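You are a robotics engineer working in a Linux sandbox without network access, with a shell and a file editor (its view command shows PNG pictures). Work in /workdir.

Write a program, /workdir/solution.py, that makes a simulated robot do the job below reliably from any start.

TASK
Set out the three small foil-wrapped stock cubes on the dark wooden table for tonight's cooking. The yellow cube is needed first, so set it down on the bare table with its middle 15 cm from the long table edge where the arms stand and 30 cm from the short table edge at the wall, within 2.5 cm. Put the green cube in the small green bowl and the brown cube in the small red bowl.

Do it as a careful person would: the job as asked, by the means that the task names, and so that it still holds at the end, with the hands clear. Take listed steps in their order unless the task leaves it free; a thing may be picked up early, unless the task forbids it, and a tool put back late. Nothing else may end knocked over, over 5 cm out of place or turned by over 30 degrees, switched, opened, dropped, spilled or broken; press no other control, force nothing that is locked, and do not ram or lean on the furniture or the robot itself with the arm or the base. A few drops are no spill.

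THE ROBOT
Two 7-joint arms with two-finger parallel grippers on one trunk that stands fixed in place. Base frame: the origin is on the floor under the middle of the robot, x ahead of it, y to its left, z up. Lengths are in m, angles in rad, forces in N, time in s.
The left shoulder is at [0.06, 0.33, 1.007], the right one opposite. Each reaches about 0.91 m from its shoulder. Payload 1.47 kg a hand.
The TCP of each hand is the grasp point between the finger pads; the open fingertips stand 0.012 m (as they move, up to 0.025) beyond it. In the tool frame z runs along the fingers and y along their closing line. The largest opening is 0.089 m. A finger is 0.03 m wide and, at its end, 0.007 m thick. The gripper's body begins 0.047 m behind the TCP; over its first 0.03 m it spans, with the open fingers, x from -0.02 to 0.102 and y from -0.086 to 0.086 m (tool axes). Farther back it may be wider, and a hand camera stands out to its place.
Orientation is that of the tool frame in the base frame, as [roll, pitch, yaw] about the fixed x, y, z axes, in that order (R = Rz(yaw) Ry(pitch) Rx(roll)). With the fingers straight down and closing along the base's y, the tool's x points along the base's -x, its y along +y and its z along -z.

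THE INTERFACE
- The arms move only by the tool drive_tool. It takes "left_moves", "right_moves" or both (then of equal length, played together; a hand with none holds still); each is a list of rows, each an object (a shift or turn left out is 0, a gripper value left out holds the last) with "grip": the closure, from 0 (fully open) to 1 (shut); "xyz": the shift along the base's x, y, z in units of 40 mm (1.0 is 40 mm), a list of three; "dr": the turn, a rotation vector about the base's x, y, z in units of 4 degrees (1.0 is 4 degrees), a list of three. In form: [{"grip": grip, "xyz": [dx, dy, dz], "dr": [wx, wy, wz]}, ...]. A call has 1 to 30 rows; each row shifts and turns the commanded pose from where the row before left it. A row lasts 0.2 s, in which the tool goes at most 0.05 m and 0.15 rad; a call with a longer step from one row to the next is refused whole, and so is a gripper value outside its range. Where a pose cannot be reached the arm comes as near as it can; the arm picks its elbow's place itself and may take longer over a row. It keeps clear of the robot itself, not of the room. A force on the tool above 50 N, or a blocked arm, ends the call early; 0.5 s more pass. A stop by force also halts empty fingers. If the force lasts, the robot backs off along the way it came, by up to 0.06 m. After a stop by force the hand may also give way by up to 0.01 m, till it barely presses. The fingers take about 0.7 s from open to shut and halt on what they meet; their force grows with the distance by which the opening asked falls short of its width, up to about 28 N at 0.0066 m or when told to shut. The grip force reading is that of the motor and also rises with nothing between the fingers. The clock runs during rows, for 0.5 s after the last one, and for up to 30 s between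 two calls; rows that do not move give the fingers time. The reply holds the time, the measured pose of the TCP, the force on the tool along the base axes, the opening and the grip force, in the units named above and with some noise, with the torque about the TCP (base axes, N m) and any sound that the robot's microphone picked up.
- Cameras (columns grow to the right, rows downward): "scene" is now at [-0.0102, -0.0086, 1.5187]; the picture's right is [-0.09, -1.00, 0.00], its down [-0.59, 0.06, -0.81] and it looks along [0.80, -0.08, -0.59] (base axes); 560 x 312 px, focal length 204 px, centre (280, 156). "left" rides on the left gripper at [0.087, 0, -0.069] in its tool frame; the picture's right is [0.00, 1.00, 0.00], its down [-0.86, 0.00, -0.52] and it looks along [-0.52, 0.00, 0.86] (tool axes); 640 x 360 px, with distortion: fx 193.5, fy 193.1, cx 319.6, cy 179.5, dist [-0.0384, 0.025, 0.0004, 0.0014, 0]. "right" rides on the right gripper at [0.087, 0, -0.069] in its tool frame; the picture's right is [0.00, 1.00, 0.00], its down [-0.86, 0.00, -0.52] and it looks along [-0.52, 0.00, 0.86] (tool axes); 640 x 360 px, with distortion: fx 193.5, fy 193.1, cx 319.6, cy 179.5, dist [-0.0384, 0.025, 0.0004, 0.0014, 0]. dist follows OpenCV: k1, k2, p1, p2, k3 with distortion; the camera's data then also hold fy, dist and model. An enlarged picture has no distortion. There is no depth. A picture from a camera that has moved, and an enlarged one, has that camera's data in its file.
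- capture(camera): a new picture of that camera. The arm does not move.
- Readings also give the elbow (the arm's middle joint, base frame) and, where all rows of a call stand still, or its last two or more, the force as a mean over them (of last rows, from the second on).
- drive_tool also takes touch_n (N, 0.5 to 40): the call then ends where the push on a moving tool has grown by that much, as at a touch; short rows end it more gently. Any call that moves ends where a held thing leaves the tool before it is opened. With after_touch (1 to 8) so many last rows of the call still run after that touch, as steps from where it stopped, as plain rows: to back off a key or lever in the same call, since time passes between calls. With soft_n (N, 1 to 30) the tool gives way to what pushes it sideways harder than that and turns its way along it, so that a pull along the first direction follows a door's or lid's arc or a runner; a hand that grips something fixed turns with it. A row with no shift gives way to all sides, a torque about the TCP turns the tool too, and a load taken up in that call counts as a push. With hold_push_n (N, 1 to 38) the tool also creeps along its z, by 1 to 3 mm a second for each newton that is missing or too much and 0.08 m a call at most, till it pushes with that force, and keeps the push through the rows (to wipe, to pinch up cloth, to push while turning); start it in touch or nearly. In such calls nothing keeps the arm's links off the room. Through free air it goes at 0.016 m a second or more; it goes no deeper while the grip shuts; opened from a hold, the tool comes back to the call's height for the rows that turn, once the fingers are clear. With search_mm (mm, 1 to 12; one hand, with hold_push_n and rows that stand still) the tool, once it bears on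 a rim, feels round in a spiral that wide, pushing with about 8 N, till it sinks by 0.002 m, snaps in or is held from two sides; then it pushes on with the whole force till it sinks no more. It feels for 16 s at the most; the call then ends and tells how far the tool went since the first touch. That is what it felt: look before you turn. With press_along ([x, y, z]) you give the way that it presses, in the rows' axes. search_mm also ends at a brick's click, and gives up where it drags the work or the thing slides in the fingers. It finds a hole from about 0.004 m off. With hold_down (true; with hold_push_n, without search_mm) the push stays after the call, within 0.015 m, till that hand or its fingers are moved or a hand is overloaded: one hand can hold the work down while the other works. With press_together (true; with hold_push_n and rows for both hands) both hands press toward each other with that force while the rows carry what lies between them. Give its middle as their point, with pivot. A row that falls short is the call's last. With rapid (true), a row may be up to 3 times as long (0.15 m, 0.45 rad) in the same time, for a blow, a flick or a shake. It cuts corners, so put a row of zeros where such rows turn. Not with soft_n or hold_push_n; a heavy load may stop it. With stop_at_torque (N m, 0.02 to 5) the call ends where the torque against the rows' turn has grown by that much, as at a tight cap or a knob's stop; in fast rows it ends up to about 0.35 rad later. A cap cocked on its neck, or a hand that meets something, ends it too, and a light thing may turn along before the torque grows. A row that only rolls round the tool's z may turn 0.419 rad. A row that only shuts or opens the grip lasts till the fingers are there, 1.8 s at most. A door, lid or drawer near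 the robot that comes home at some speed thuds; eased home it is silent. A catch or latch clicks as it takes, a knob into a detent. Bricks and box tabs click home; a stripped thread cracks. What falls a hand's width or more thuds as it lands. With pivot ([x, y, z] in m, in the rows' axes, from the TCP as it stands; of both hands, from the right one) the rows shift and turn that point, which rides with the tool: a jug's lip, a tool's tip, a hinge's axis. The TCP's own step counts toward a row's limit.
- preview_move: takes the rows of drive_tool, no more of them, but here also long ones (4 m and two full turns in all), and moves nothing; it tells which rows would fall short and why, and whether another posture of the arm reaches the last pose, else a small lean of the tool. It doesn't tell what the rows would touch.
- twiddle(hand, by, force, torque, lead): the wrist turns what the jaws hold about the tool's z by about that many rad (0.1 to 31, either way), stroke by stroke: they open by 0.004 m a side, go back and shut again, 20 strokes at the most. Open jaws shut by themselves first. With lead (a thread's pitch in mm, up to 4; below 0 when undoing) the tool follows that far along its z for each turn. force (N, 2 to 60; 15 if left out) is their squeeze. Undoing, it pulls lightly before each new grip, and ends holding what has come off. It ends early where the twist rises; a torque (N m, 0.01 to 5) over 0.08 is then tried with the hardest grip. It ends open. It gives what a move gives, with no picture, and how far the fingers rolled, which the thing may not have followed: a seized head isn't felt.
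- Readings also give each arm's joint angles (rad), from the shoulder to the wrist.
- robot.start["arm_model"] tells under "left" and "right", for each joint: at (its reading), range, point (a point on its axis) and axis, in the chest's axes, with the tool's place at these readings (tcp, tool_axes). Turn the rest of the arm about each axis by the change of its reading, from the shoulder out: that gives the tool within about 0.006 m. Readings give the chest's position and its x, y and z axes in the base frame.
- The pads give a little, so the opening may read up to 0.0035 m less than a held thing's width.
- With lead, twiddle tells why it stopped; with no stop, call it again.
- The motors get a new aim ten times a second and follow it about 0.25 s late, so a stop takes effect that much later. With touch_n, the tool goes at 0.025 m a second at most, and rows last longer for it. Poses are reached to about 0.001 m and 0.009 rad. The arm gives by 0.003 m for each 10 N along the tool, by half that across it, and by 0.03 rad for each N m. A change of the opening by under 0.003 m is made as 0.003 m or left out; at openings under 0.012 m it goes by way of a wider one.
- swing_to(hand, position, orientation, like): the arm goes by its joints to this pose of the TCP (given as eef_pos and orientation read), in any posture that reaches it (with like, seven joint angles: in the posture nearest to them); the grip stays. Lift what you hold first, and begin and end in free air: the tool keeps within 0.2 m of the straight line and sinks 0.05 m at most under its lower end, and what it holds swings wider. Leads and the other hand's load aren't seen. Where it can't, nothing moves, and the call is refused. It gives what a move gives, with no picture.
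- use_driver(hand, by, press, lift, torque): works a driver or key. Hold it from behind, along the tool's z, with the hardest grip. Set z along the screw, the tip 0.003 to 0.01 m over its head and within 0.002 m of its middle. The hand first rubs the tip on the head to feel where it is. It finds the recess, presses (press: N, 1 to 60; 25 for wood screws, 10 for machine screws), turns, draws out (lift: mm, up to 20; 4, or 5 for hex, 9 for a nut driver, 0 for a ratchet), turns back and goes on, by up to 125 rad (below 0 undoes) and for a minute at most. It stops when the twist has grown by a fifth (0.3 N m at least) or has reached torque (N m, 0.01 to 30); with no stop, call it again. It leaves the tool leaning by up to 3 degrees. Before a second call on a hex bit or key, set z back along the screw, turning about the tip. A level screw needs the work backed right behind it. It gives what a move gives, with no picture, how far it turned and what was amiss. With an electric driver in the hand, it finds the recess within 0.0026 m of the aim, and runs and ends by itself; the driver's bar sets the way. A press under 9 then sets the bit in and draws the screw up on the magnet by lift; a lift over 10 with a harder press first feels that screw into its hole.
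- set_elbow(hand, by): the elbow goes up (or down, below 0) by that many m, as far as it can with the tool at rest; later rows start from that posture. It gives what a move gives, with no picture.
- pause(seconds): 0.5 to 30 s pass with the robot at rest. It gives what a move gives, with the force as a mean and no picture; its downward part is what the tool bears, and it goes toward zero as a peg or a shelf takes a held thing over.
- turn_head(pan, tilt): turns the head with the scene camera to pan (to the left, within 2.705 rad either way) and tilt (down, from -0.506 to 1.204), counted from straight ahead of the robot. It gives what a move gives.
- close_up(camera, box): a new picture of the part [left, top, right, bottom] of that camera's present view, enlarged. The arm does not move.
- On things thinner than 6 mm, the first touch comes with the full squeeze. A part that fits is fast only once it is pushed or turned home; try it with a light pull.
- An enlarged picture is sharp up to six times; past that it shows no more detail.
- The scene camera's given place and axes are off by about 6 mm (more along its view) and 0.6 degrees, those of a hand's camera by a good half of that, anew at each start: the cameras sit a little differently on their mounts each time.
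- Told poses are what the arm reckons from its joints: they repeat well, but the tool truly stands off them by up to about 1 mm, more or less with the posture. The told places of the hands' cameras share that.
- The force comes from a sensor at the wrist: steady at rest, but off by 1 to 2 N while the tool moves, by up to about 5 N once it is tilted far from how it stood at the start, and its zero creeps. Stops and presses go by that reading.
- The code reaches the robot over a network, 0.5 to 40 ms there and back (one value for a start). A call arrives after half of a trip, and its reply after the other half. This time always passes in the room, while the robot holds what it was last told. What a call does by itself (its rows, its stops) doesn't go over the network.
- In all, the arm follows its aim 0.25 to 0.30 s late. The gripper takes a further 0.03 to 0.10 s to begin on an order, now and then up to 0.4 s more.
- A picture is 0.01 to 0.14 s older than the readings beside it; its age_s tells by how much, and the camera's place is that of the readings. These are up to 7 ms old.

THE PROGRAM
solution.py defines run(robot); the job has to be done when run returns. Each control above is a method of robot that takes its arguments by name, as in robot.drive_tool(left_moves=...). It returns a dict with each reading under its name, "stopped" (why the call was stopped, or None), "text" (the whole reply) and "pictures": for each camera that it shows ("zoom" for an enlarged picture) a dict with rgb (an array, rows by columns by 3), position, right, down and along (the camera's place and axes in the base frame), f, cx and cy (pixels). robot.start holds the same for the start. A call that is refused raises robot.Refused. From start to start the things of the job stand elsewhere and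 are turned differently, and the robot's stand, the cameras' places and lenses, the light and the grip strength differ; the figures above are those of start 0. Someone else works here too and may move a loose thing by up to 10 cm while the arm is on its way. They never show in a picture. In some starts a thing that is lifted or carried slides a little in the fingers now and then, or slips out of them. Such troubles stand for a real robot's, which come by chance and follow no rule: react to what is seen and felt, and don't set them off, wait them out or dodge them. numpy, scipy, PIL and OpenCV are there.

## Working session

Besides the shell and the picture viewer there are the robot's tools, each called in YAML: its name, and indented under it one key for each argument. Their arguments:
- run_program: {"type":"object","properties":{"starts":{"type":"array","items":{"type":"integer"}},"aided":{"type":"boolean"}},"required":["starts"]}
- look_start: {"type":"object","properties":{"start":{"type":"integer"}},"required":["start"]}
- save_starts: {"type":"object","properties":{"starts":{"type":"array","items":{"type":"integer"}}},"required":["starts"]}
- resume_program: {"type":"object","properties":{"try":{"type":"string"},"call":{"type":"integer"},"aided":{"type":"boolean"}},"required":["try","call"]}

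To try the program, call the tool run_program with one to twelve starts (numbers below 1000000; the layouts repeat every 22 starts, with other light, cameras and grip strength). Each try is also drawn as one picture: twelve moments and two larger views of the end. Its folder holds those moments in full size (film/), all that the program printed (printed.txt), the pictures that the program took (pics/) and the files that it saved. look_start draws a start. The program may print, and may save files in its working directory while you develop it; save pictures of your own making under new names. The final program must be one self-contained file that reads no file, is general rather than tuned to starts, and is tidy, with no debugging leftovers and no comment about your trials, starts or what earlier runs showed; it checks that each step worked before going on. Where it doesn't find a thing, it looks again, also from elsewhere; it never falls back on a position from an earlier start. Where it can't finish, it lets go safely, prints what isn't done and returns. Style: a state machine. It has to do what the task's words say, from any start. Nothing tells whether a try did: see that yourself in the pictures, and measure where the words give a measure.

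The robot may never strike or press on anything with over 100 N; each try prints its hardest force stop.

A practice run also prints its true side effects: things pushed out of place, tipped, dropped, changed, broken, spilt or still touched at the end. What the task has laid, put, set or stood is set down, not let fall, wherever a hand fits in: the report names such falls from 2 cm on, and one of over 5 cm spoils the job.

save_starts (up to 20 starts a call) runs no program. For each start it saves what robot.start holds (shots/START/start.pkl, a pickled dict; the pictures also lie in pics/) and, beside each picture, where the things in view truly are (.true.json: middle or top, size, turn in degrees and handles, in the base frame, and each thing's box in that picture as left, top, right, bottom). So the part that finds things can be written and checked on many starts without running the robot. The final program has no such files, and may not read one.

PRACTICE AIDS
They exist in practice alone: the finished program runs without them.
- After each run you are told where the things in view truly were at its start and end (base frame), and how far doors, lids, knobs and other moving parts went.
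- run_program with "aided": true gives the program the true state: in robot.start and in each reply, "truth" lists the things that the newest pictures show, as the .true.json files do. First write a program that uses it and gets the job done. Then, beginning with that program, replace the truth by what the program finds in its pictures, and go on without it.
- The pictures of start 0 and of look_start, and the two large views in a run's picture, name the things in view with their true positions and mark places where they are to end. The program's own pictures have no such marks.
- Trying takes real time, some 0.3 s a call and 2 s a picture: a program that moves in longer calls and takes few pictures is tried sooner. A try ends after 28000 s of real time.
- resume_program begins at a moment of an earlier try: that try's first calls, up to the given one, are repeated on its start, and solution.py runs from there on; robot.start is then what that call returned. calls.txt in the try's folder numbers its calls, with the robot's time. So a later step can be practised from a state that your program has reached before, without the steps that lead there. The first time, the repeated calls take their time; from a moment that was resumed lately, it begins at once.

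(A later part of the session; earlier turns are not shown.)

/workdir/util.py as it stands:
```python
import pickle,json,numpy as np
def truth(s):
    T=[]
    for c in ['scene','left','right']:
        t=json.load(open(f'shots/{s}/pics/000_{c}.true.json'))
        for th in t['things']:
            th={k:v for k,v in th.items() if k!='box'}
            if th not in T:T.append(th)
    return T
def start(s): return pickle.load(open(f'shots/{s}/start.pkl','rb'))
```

View /workdir/pics/m0a.png

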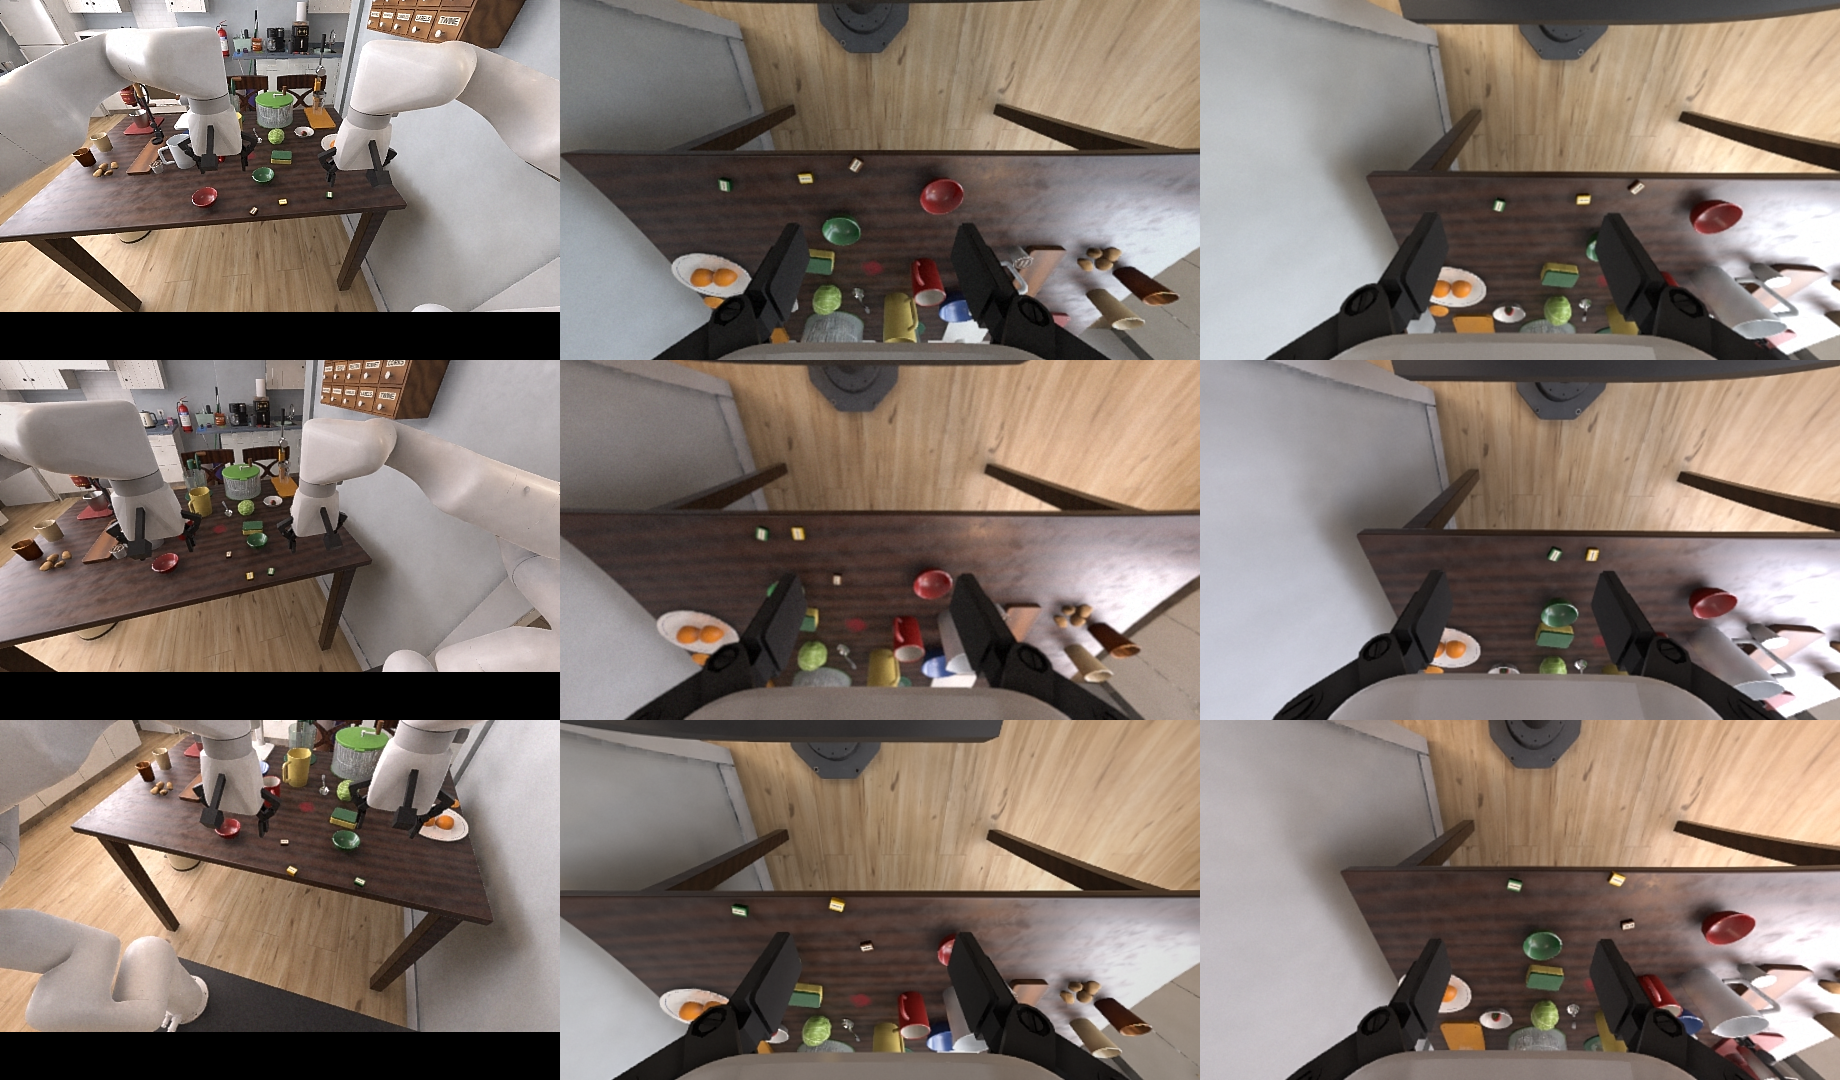

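View /workdir/pics/m0b.png

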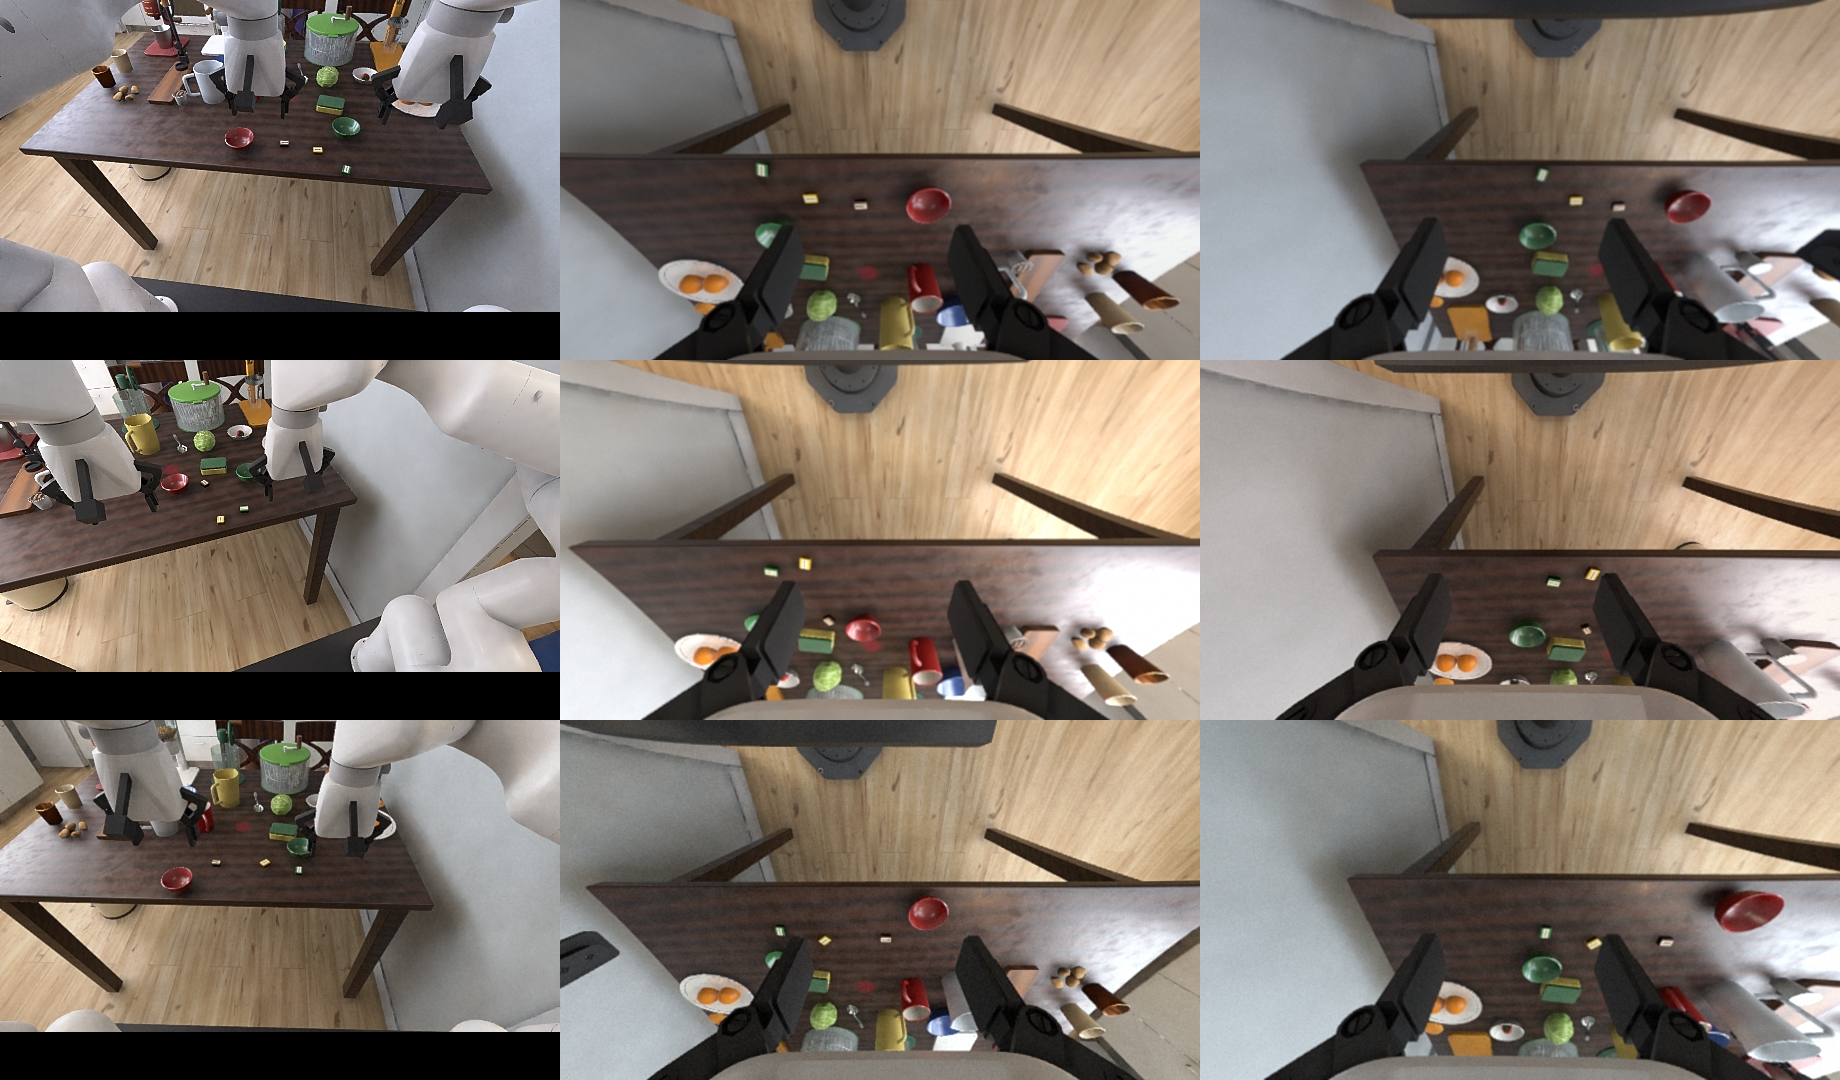

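View /workdir/pics/m1a.png

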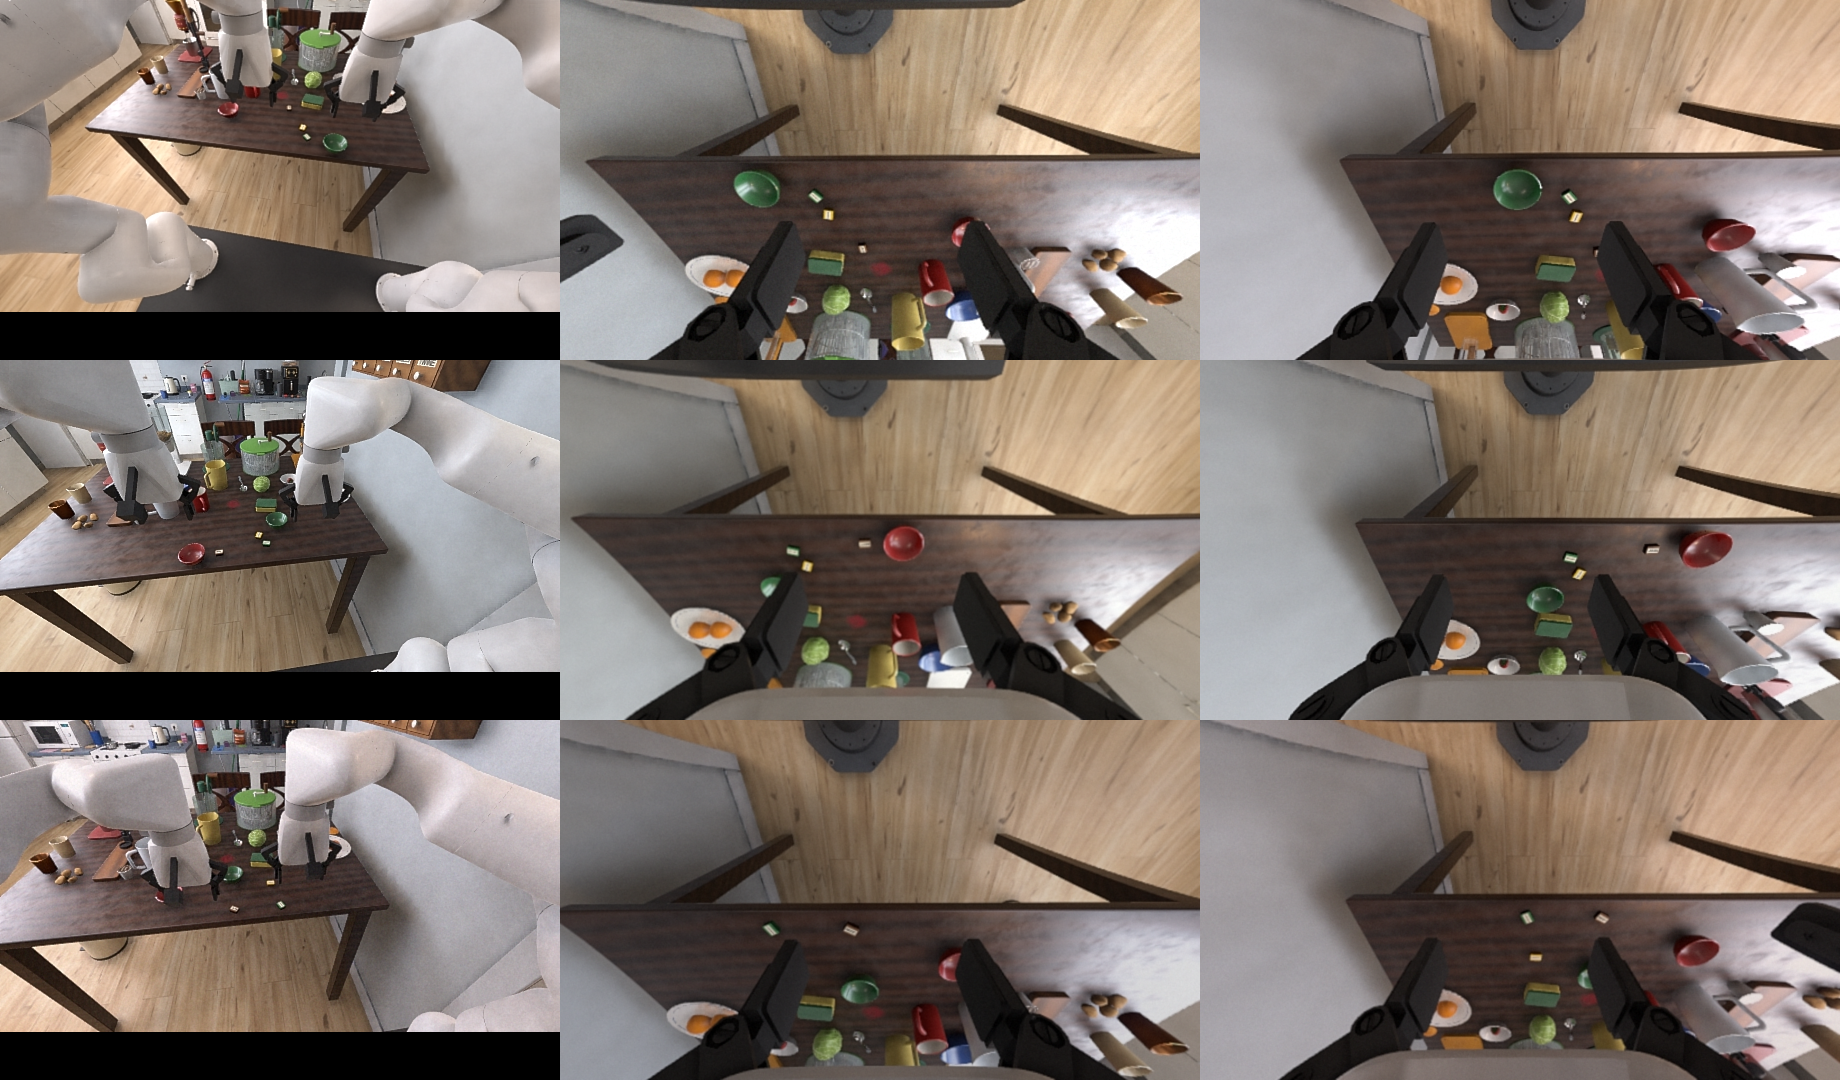

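```bash
cd /workdir; cat >> util.py <<'E'
import cv2
def pics(d): return d['pictures'] if 'pictures' in d else d
def project(p,P):
    P=np.asarray(P,float)-np.asarray(p['position'])
    z=P@np.asarray(p['along']); z=np.maximum(z,1e-4)
    x=P@np.asarray(p['right'])/z; y=P@np.asarray(p['down'])/z
    if p.get('dist') is not None:
        k1,k2,p1,p2,k3=p['dist']; r2=x*x+y*y; k=1+k1*r2+k2*r2*r2+k3*r2**3
        x,y=x*k+2*p1*x*y+p2*(r2+2*x*x), y*k+p1*(r2+2*y*y)+2*p2*x*y
    return np.stack([p['cx']+p['f']*x,p['cy']+p.get('fy',p['f'])*y],-1)
def topview(p,z,x0,x1,y0,y1,res):
    xs=np.arange(x1,x0,-res); ys=np.arange(y1,y0,-res)
    X,Y=np.meshgrid(xs,ys,indexing='ij')
    uv=project(p,np.stack([X,Y,np.full_like(X,z)],-1)).astype(np.float32)
    return cv2.remap(p['rgb'],uv[...,0],uv[...,1],cv2.INTER_LINEAR)
E
python3 -c "
from util import *
rows=[]
d=start(3)
for c in ['scene','left','right']:
    im=topview(pics(d)[c],0.91,0.35,1.0,-0.7,0.7,0.0012).copy()
    for x in np.arange(0.45,1.0,0.1):
        r=int((1.0-x)/0.0012); im[r,::6]=(0,255,255); cv2.putText(im,'%.2f'%x,(0,r),0,0.4,(255,255,0))
    for y in np.arange(-0.55,0.7,0.1):
        r=int((0.7-y)/0.0012); im[::6,r]=(0,255,255); cv2.putText(im,'%.2f'%y,(r,10),0,0.4,(255,255,0))
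    rows.append(im)
cv2.imwrite('pics/top.png',np.vstack(rows)[...,::-1])
for s in range(22):
    T=truth(s)+(truth(s+22) if s+22<40 else [])
    g=lambda n:[np.array(t.get('centre',t.get('top'))[:2]) for t in T if t['name'].startswith(n)]
    B=sorted(g('prep'),key=lambda p:p[1])
    o=''
    for n,goal in [('chic',g('edge')[0]+[0.01,0]),('vege',B[0]),('beef',B[-1])]:
        o+=' | '+n
        for nm,sh in [('L',[0.06,0.33]),('R',[0.06,-0.33])]:
            o+=' %s %.2f>%.2f'%(nm,np.linalg.norm(g(n)[0]-sh),np.linalg.norm(goal-sh))
    print(s,o)
for s in range(8):
    p=pics(start(s)); print([(c,p[c]['f'],p[c]['along'],np.round(np.array(p[c]['position'])-start(s)[c+'_eef_pos'],4)) for c in ['left','right']])
"
```

```text
0  | chic L 0.60>0.79 R 0.51>0.55 | vege L 0.75>0.66 R 0.46>0.65 | beef L 0.51>0.49 R 0.55>0.72
1  | chic L 0.57>0.79 R 0.51>0.55 | vege L 0.63>0.73 R 0.48>0.64 | beef L 0.64>0.56 R 0.66>0.81
2  | chic L 0.45>0.72 R 0.61>0.57 | vege L 0.59>0.66 R 0.49>0.65 | beef L 0.54>0.52 R 0.73>0.89
3  | chic L 0.61>0.79 R 0.55>0.55 | vege L 0.62>0.74 R 0.45>0.60 | beef L 0.57>0.50 R 0.63>0.71
4  | chic L 0.60>0.79 R 0.57>0.60 | vege L 0.67>0.82 R 0.55>0.68 | beef L 0.75>0.72 R 0.75>0.80
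5  | chic L 0.61>0.72 R 0.67>0.57 | vege L 0.64>0.72 R 0.58>0.66 | beef L 0.55>0.44 R 0.77>0.78
6  | chic L 0.61>0.72 R 0.64>0.57 | vege L 0.57>0.61 R 0.58>0.50 | beef L 0.69>0.57 R 0.79>0.91
7  | chic L 0.62>0.76 R 0.61>0.56 | vege L 0.60>0.71 R 0.56>0.63 | beef L 0.49>0.44 R 0.66>0.71
8  | chic L 0.73>0.79 R 0.66>0.60 | vege L 0.64>0.70 R 0.53>0.77 | beef L 0.55>0.57 R 0.63>0.85
9  | chic L 0.65>0.79 R 0.65>0.60 | vege L 0.67>0.51 R 0.49>0.77 | beef L 0.56>0.51 R 0.63>0.77
10  | chic L 0.49>0.76 R 0.56>0.56 | vege L 0.62>0.66 R 0.52>0.64 | beef L 0.45>0.66 R 0.65>0.64
11  | chic L 0.65>0.79 R 0.56>0.55 | vege L 0.72>0.72 R 0.48>0.65 | beef L 0.58>0.46 R 0.65>0.71
12  | chic L 0.54>0.76 R 0.63>0.56 | vege L 0.51>0.67 R 0.53>0.68 | beef L 0.61>0.53 R 0.83>0.78
13  | chic L 0.51>0.76 R 0.59>0.56 | vege L 0.58>0.67 R 0.64>0.61 | beef L 0.52>0.56 R 0.78>0.70
14  | chic L 0.48>0.76 R 0.62>0.56 | vege L 0.55>0.61 R 0.61>0.76 | beef L 0.53>0.61 R 0.78>0.76
15  | chic L 0.52>0.79 R 0.53>0.55 | vege L 0.65>0.71 R 0.47>0.55 | beef L 0.56>0.47 R 0.61>0.66
16  | chic L 0.49>0.76 R 0.58>0.56 | vege L 0.65>0.62 R 0.52>0.60 | beef L 0.46>0.55 R 0.63>0.77
17  | chic L 0.61>0.79 R 0.74>0.60 | vege L 0.60>0.75 R 0.56>0.67 | beef L 0.52>0.72 R 0.72>0.78
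18  | chic L 0.54>0.76 R 0.57>0.56 | vege L 0.55>0.69 R 0.50>0.64 | beef L 0.58>0.50 R 0.78>0.64Traceback (most recent call last):
  File "<string>", line 18, in <module>
    for n,goal in [('chic',g('edge')[0]+[0.01,0]),('vege',B[0]),('beef',B[-1])]:
                                                          ~^^^
IndexError: list index out of range
```

View /workdir/pics/top.png

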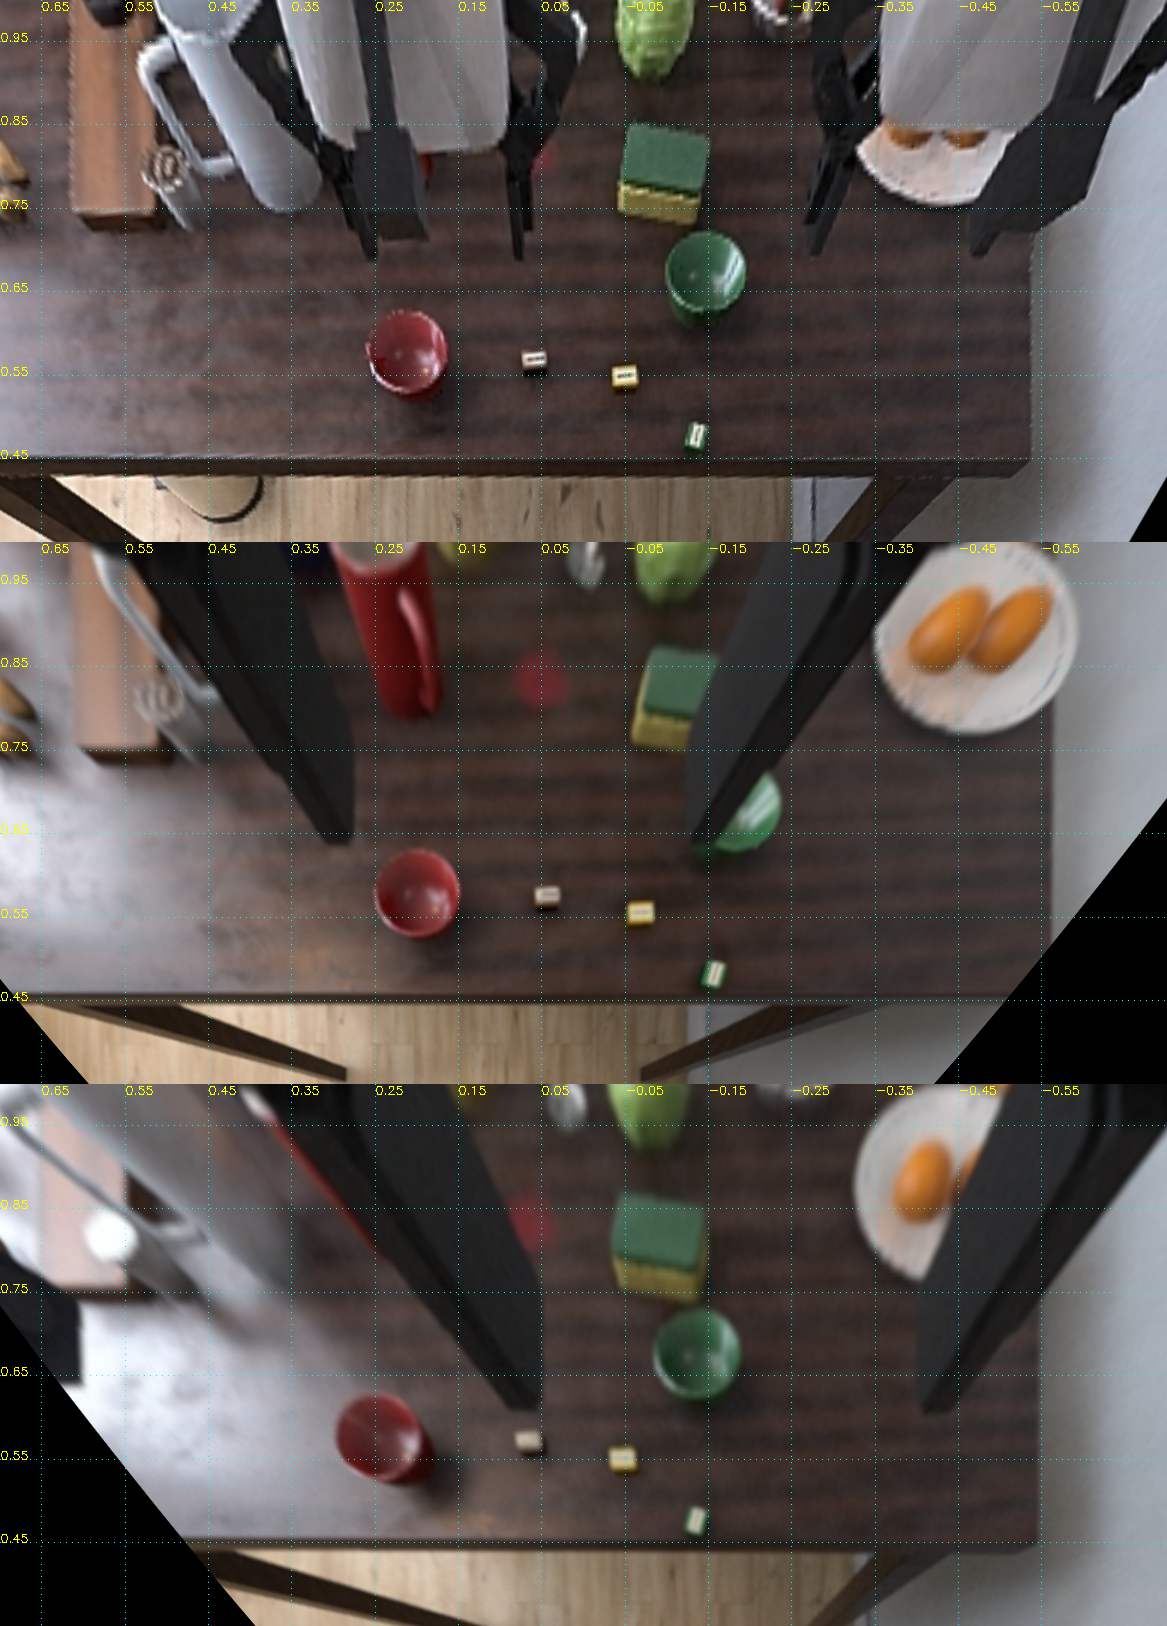

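```bash
cd /workdir; cat > exp_lib.py <<'E'
import numpy as np, pickle, time
from scipy.spatial.transform import Rotation as Rot
def toolR(yaw,tilt=0):
    return Rot.from_euler('z',yaw)*Rot.from_euler('x',np.pi)*Rot.from_euler('y',tilt)
class X:
    def __init__(s,robot):
        s.r=robot; s.st=dict(robot.start); s.n=0; s.log=[]
    def upd(s,o):
        s.st.update(o); return o
    def pose(s,h): return np.array(s.st[h+'_eef_pos']),Rot.from_euler('xyz',s.st[h+'_orientation'])
    def go(s,h,p=None,R=None,grip=None,step=0.04,**kw):
        p0,R0=s.pose(h)
        d=np.zeros(3) if p is None else np.array(p)-p0
        w=np.zeros(3) if R is None else (R*R0.inv()).as_rotvec()
        n=int(max(1,np.ceil(np.linalg.norm(d)/step),np.ceil(np.linalg.norm(w)/0.13)))
        row={'xyz':list(d/n/0.04),'dr':list(np.degrees(w)/n/4)}
        if grip is not None: row['grip']=grip
        t=time.time()
        o=s.upd(s.r.drive_tool(**{h+'_moves':[row]*n},**kw))
        print('go',h,None if p is None else np.round(p,4),'->',o[h+'_eef_pos'],o[h+'_orientation'],'F',o[h+'_ft_force'],'w',o[h+'_gripper_width'],o[h+'_finger_force'],'q',o[h+'_joint angles'],'el',o[h+'_elbow'],'stop',o['stopped'],'t',o['time'],list(o.get('pictures',{})),round(time.time()-t,2))
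        return o
    def snap(s,name,cam,box=None):
        o=s.r.capture(camera=cam) if box is None else s.r.close_up(camera=cam,box=box)
        pickle.dump(o,open(name+'.pkl','wb'))
        print(name,{c:{a:(b if a!='rgb' else b.shape) for a,b in p.items()} for c,p in o['pictures'].items()},o.get('time'))
        return o
E
cat exp_lib.py > solution.py; cat >> solution.py <<'E'
def run(robot):
    x=X(robot)
    print(list(robot.start.keys()))
    o=x.go('left',[0.36,0.33,1.19]); print(o['text'])
    x.go('right',[0.5,-0.35,1.08],toolR(np.radians(150)))
    for g in [0,0.25,0.45,0.6,0.75,1.0]:
        x.go('right',[0.52,-0.38,0.95],grip=g)
        x.go('right',grip=g)
        o=x.go('right',[0.52,-0.38,0.91],step=0.004,touch_n=3)
        if g==0: print(o['text'])
        o=x.upd(robot.pause(seconds=0.5)); print('pause',o['right_eef_pos'],o['right_ft_force'])
        x.go('right',[0.52,-0.38,0.95])
    x.go('right',[0.5,-0.3,1.05],grip=0.45)
    x.go('right',[0.499,-0.077,1.03],toolR(np.radians(184)))
    x.snap('a','right')
    x.snap('b','right',[200,60,440,240])
    x.go('right',[0.499,-0.077,0.98])
    x.snap('c','right')
    x.snap('d','right',[240,120,400,280])
    x.go('right',[0.499,-0.077,0.938],step=0.01,touch_n=5)
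    x.snap('e','right')
    x.go('right',grip=1)
    x.snap('f','right')
    x.go('right',[0.499,-0.077,1.0])
    x.snap('g','right')
    x.go('right',[0.629,-0.009,1.0])
    x.snap('h','right')
    x.go('right',[0.629,-0.009,0.93],step=0.005,touch_n=3)
    x.snap('i','right')
    x.go('right',grip=0.66)
    x.snap('j','right')
    x.go('right',[0.629,-0.009,1.02],step=0.02)
    x.snap('k','right')
    x.snap('l','scene')
    x.snap('m','scene',[200,150,360,240])
E
```

```text
(no output)
```

run_program:
  starts: [0]
  aided: true

```text
start 0: the program ran to its end; ended at 57 s after 55 calls; force stops 0; side effects: none; picture: runs/003_start0/film.png
truly, at the start (base frame, m): chicken stock cube middle [0.499, -0.077, 0.917], turned 94.0 degrees; edge of the table top [0.59, -0.25, 0.91], turned 180.0 degrees; vegetable stock cube middle [0.517, -0.262, 0.917], turned -17.0 degrees; bowl top [0.629, -0.009, 0.916], turned -83.0 degrees; beef stock cube middle [0.468, 0.032, 0.917], turned -34.0 degrees; bowl top [0.53, 0.21, 0.916], turned -125.0 degrees; prep bowl middle [0.53, 0.21, 0.931], turned -125.0 degrees; prep bowl middle [0.629, -0.009, 0.931], turned -83.0 degrees
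truly, at the end (base frame, m): chicken stock cube middle [0.63, -0.009, 0.923], turned 94.0 degrees; edge of the table top [0.59, -0.25, 0.91], turned 180.0 degrees; vegetable stock cube middle [0.517, -0.262, 0.917], turned -17.0 degrees; bowl top [0.629, -0.009, 0.916], turned -83.0 degrees; beef stock cube middle [0.468, 0.032, 0.917], turned -34.0 degrees; bowl top [0.53, 0.21, 0.916], turned -125.0 degrees; prep bowl middle [0.629, -0.009, 0.931], turned -83.0 degrees; sponge middle [0.77, -0.1, 0.926]; prep bowl middle [0.53, 0.21, 0.931], turned -125.0 degrees; mug middle [0.794, 0.2, 0.958], turned -150.0 degrees; small lettuce middle [0.935, -0.089, 0.945], turned 177.0 degrees; spoon middle [1.0, 0.02, 0.919], turned -170.0 degrees; jug of top cream middle [0.98, 0.151, 0.975], turned -30.0 degrees; milk jug middle [0.778, 0.37, 0.975], turned -60.0 degrees; berry dish middle [0.98, -0.25, 0.926], turned 180.0 degrees
: 0.035, 'rgb': (360, 640, 3)}} None
go right [ 0.629 -0.009  0.93 ] -> [0.6292, -0.0082, 0.9465] [-3.138, -0.004, -3.068] F [-0.1, 0.3, 0.5] w 0.028 27.6 q [0.894, 0.789, -0.67, 1.094, 0.461, 1.401, -2.915] el [0.2339, -0.1661, 1.1841] stop stopped in row 14 (right hand): the force on the tool changed by as much as was asked; the commanded pose now lies on the row's line, as far along as the tool got t 53.3 [] 8.29
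i {'right': {'position': array([ 0.5433, -0.0147,  1.0154]), 'right': array([-0.0727,  0.9974, -0.0036]), 'down': array([0.8554, 0.0643, 0.514 ]), 'along': array([ 0.5129,  0.0343, -0.8578]), 'f': 193.5, 'cx': 319.6, 'cy': 179.5, 'fy': 193.1, 'dist': array([-0.0384,  0.025 ,  0.0004,  0.0014,  0.    ]), 'model': 'radial', 'age_s': 0.047, 'rgb': (360, 640, 3)}} None
go right None -> [0.6293, -0.008, 0.9452] [-3.138, -0.004, -3.068] F [0.0, 0.3, 0.2] w 0.03 0.1 q [0.894, 0.789, -0.67, 1.098, 0.461, 1.4, -2.915] el [0.2339, -0.1661, 1.1841] stop None t 55.5 [] 3.64
j {'right': {'position': array([ 0.5431, -0.0145,  1.0149]), 'right': array([-0.0729,  0.9973, -0.0036]), 'down': array([0.8556, 0.0644, 0.5136]), 'along': array([ 0.5125,  0.0344, -0.858 ]), 'f': 193.5, 'cx': 319.6, 'cy': 179.5, 'fy': 193.1, 'dist': array([-0.0384,  0.025 ,  0.0004,  0.0014,  0.    ]), 'model': 'radial', 'age_s': 0.041, 'rgb': (360, 640, 3)}} None
go right [ 0.629 -0.009  1.02 ] -> [0.6284, -0.0095, 1.0198] [-3.138, -0.004, -3.068] F [-0.2, 0.0, -0.7] w 0.03 0.1 q [0.796, 0.801, -0.634, 0.822, 0.436, 1.623, -2.868] el [0.2498, -0.18, 1.1799] stop None t 57.0 [] 2.21
k {'right': {'position': array([ 0.5421, -0.0159,  1.0897]), 'right': array([-0.073 ,  0.9973, -0.0036]), 'down': array([0.855 , 0.0644, 0.5147]), 'along': array([ 0.5135,  0.0344, -0.8574]), 'f': 193.5, 'cx': 319.6, 'cy': 179.5, 'fy': 193.1, 'dist': array([-0.0384,  0.025 ,  0.0004,  0.0014,  0.    ]), 'model': 'radial', 'age_s': 0.042, 'rgb': (360, 640, 3)}} None
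l {'scene': {'position': array([-0.0102, -0.0087,  1.5187]), 'right': array([-0.0933, -0.9956,  0.    ]), 'down': array([-0.5868,  0.055 , -0.8079]), 'along': array([ 0.8043, -0.0754, -0.5894]), 'f': 203.7, 'cx': 280.0, 'cy': 156.0, 'age_s': 0.027, 'rgb': (312, 560, 3)}} None
m {'zoom': {'position': array([-0.0102, -0.0086,  1.5187]), 'right': array([-0.0933, -0.9956,  0.    ]), 'down': array([-0.5868,  0.055 , -0.8079]), 'along': array([ 0.8043, -0.0754, -0.5894]), 'f': 706.3, 'cx': 280.0, 'cy': 20.8, 'age_s': 0.024, 'rgb': (312, 560, 3)}} None
```

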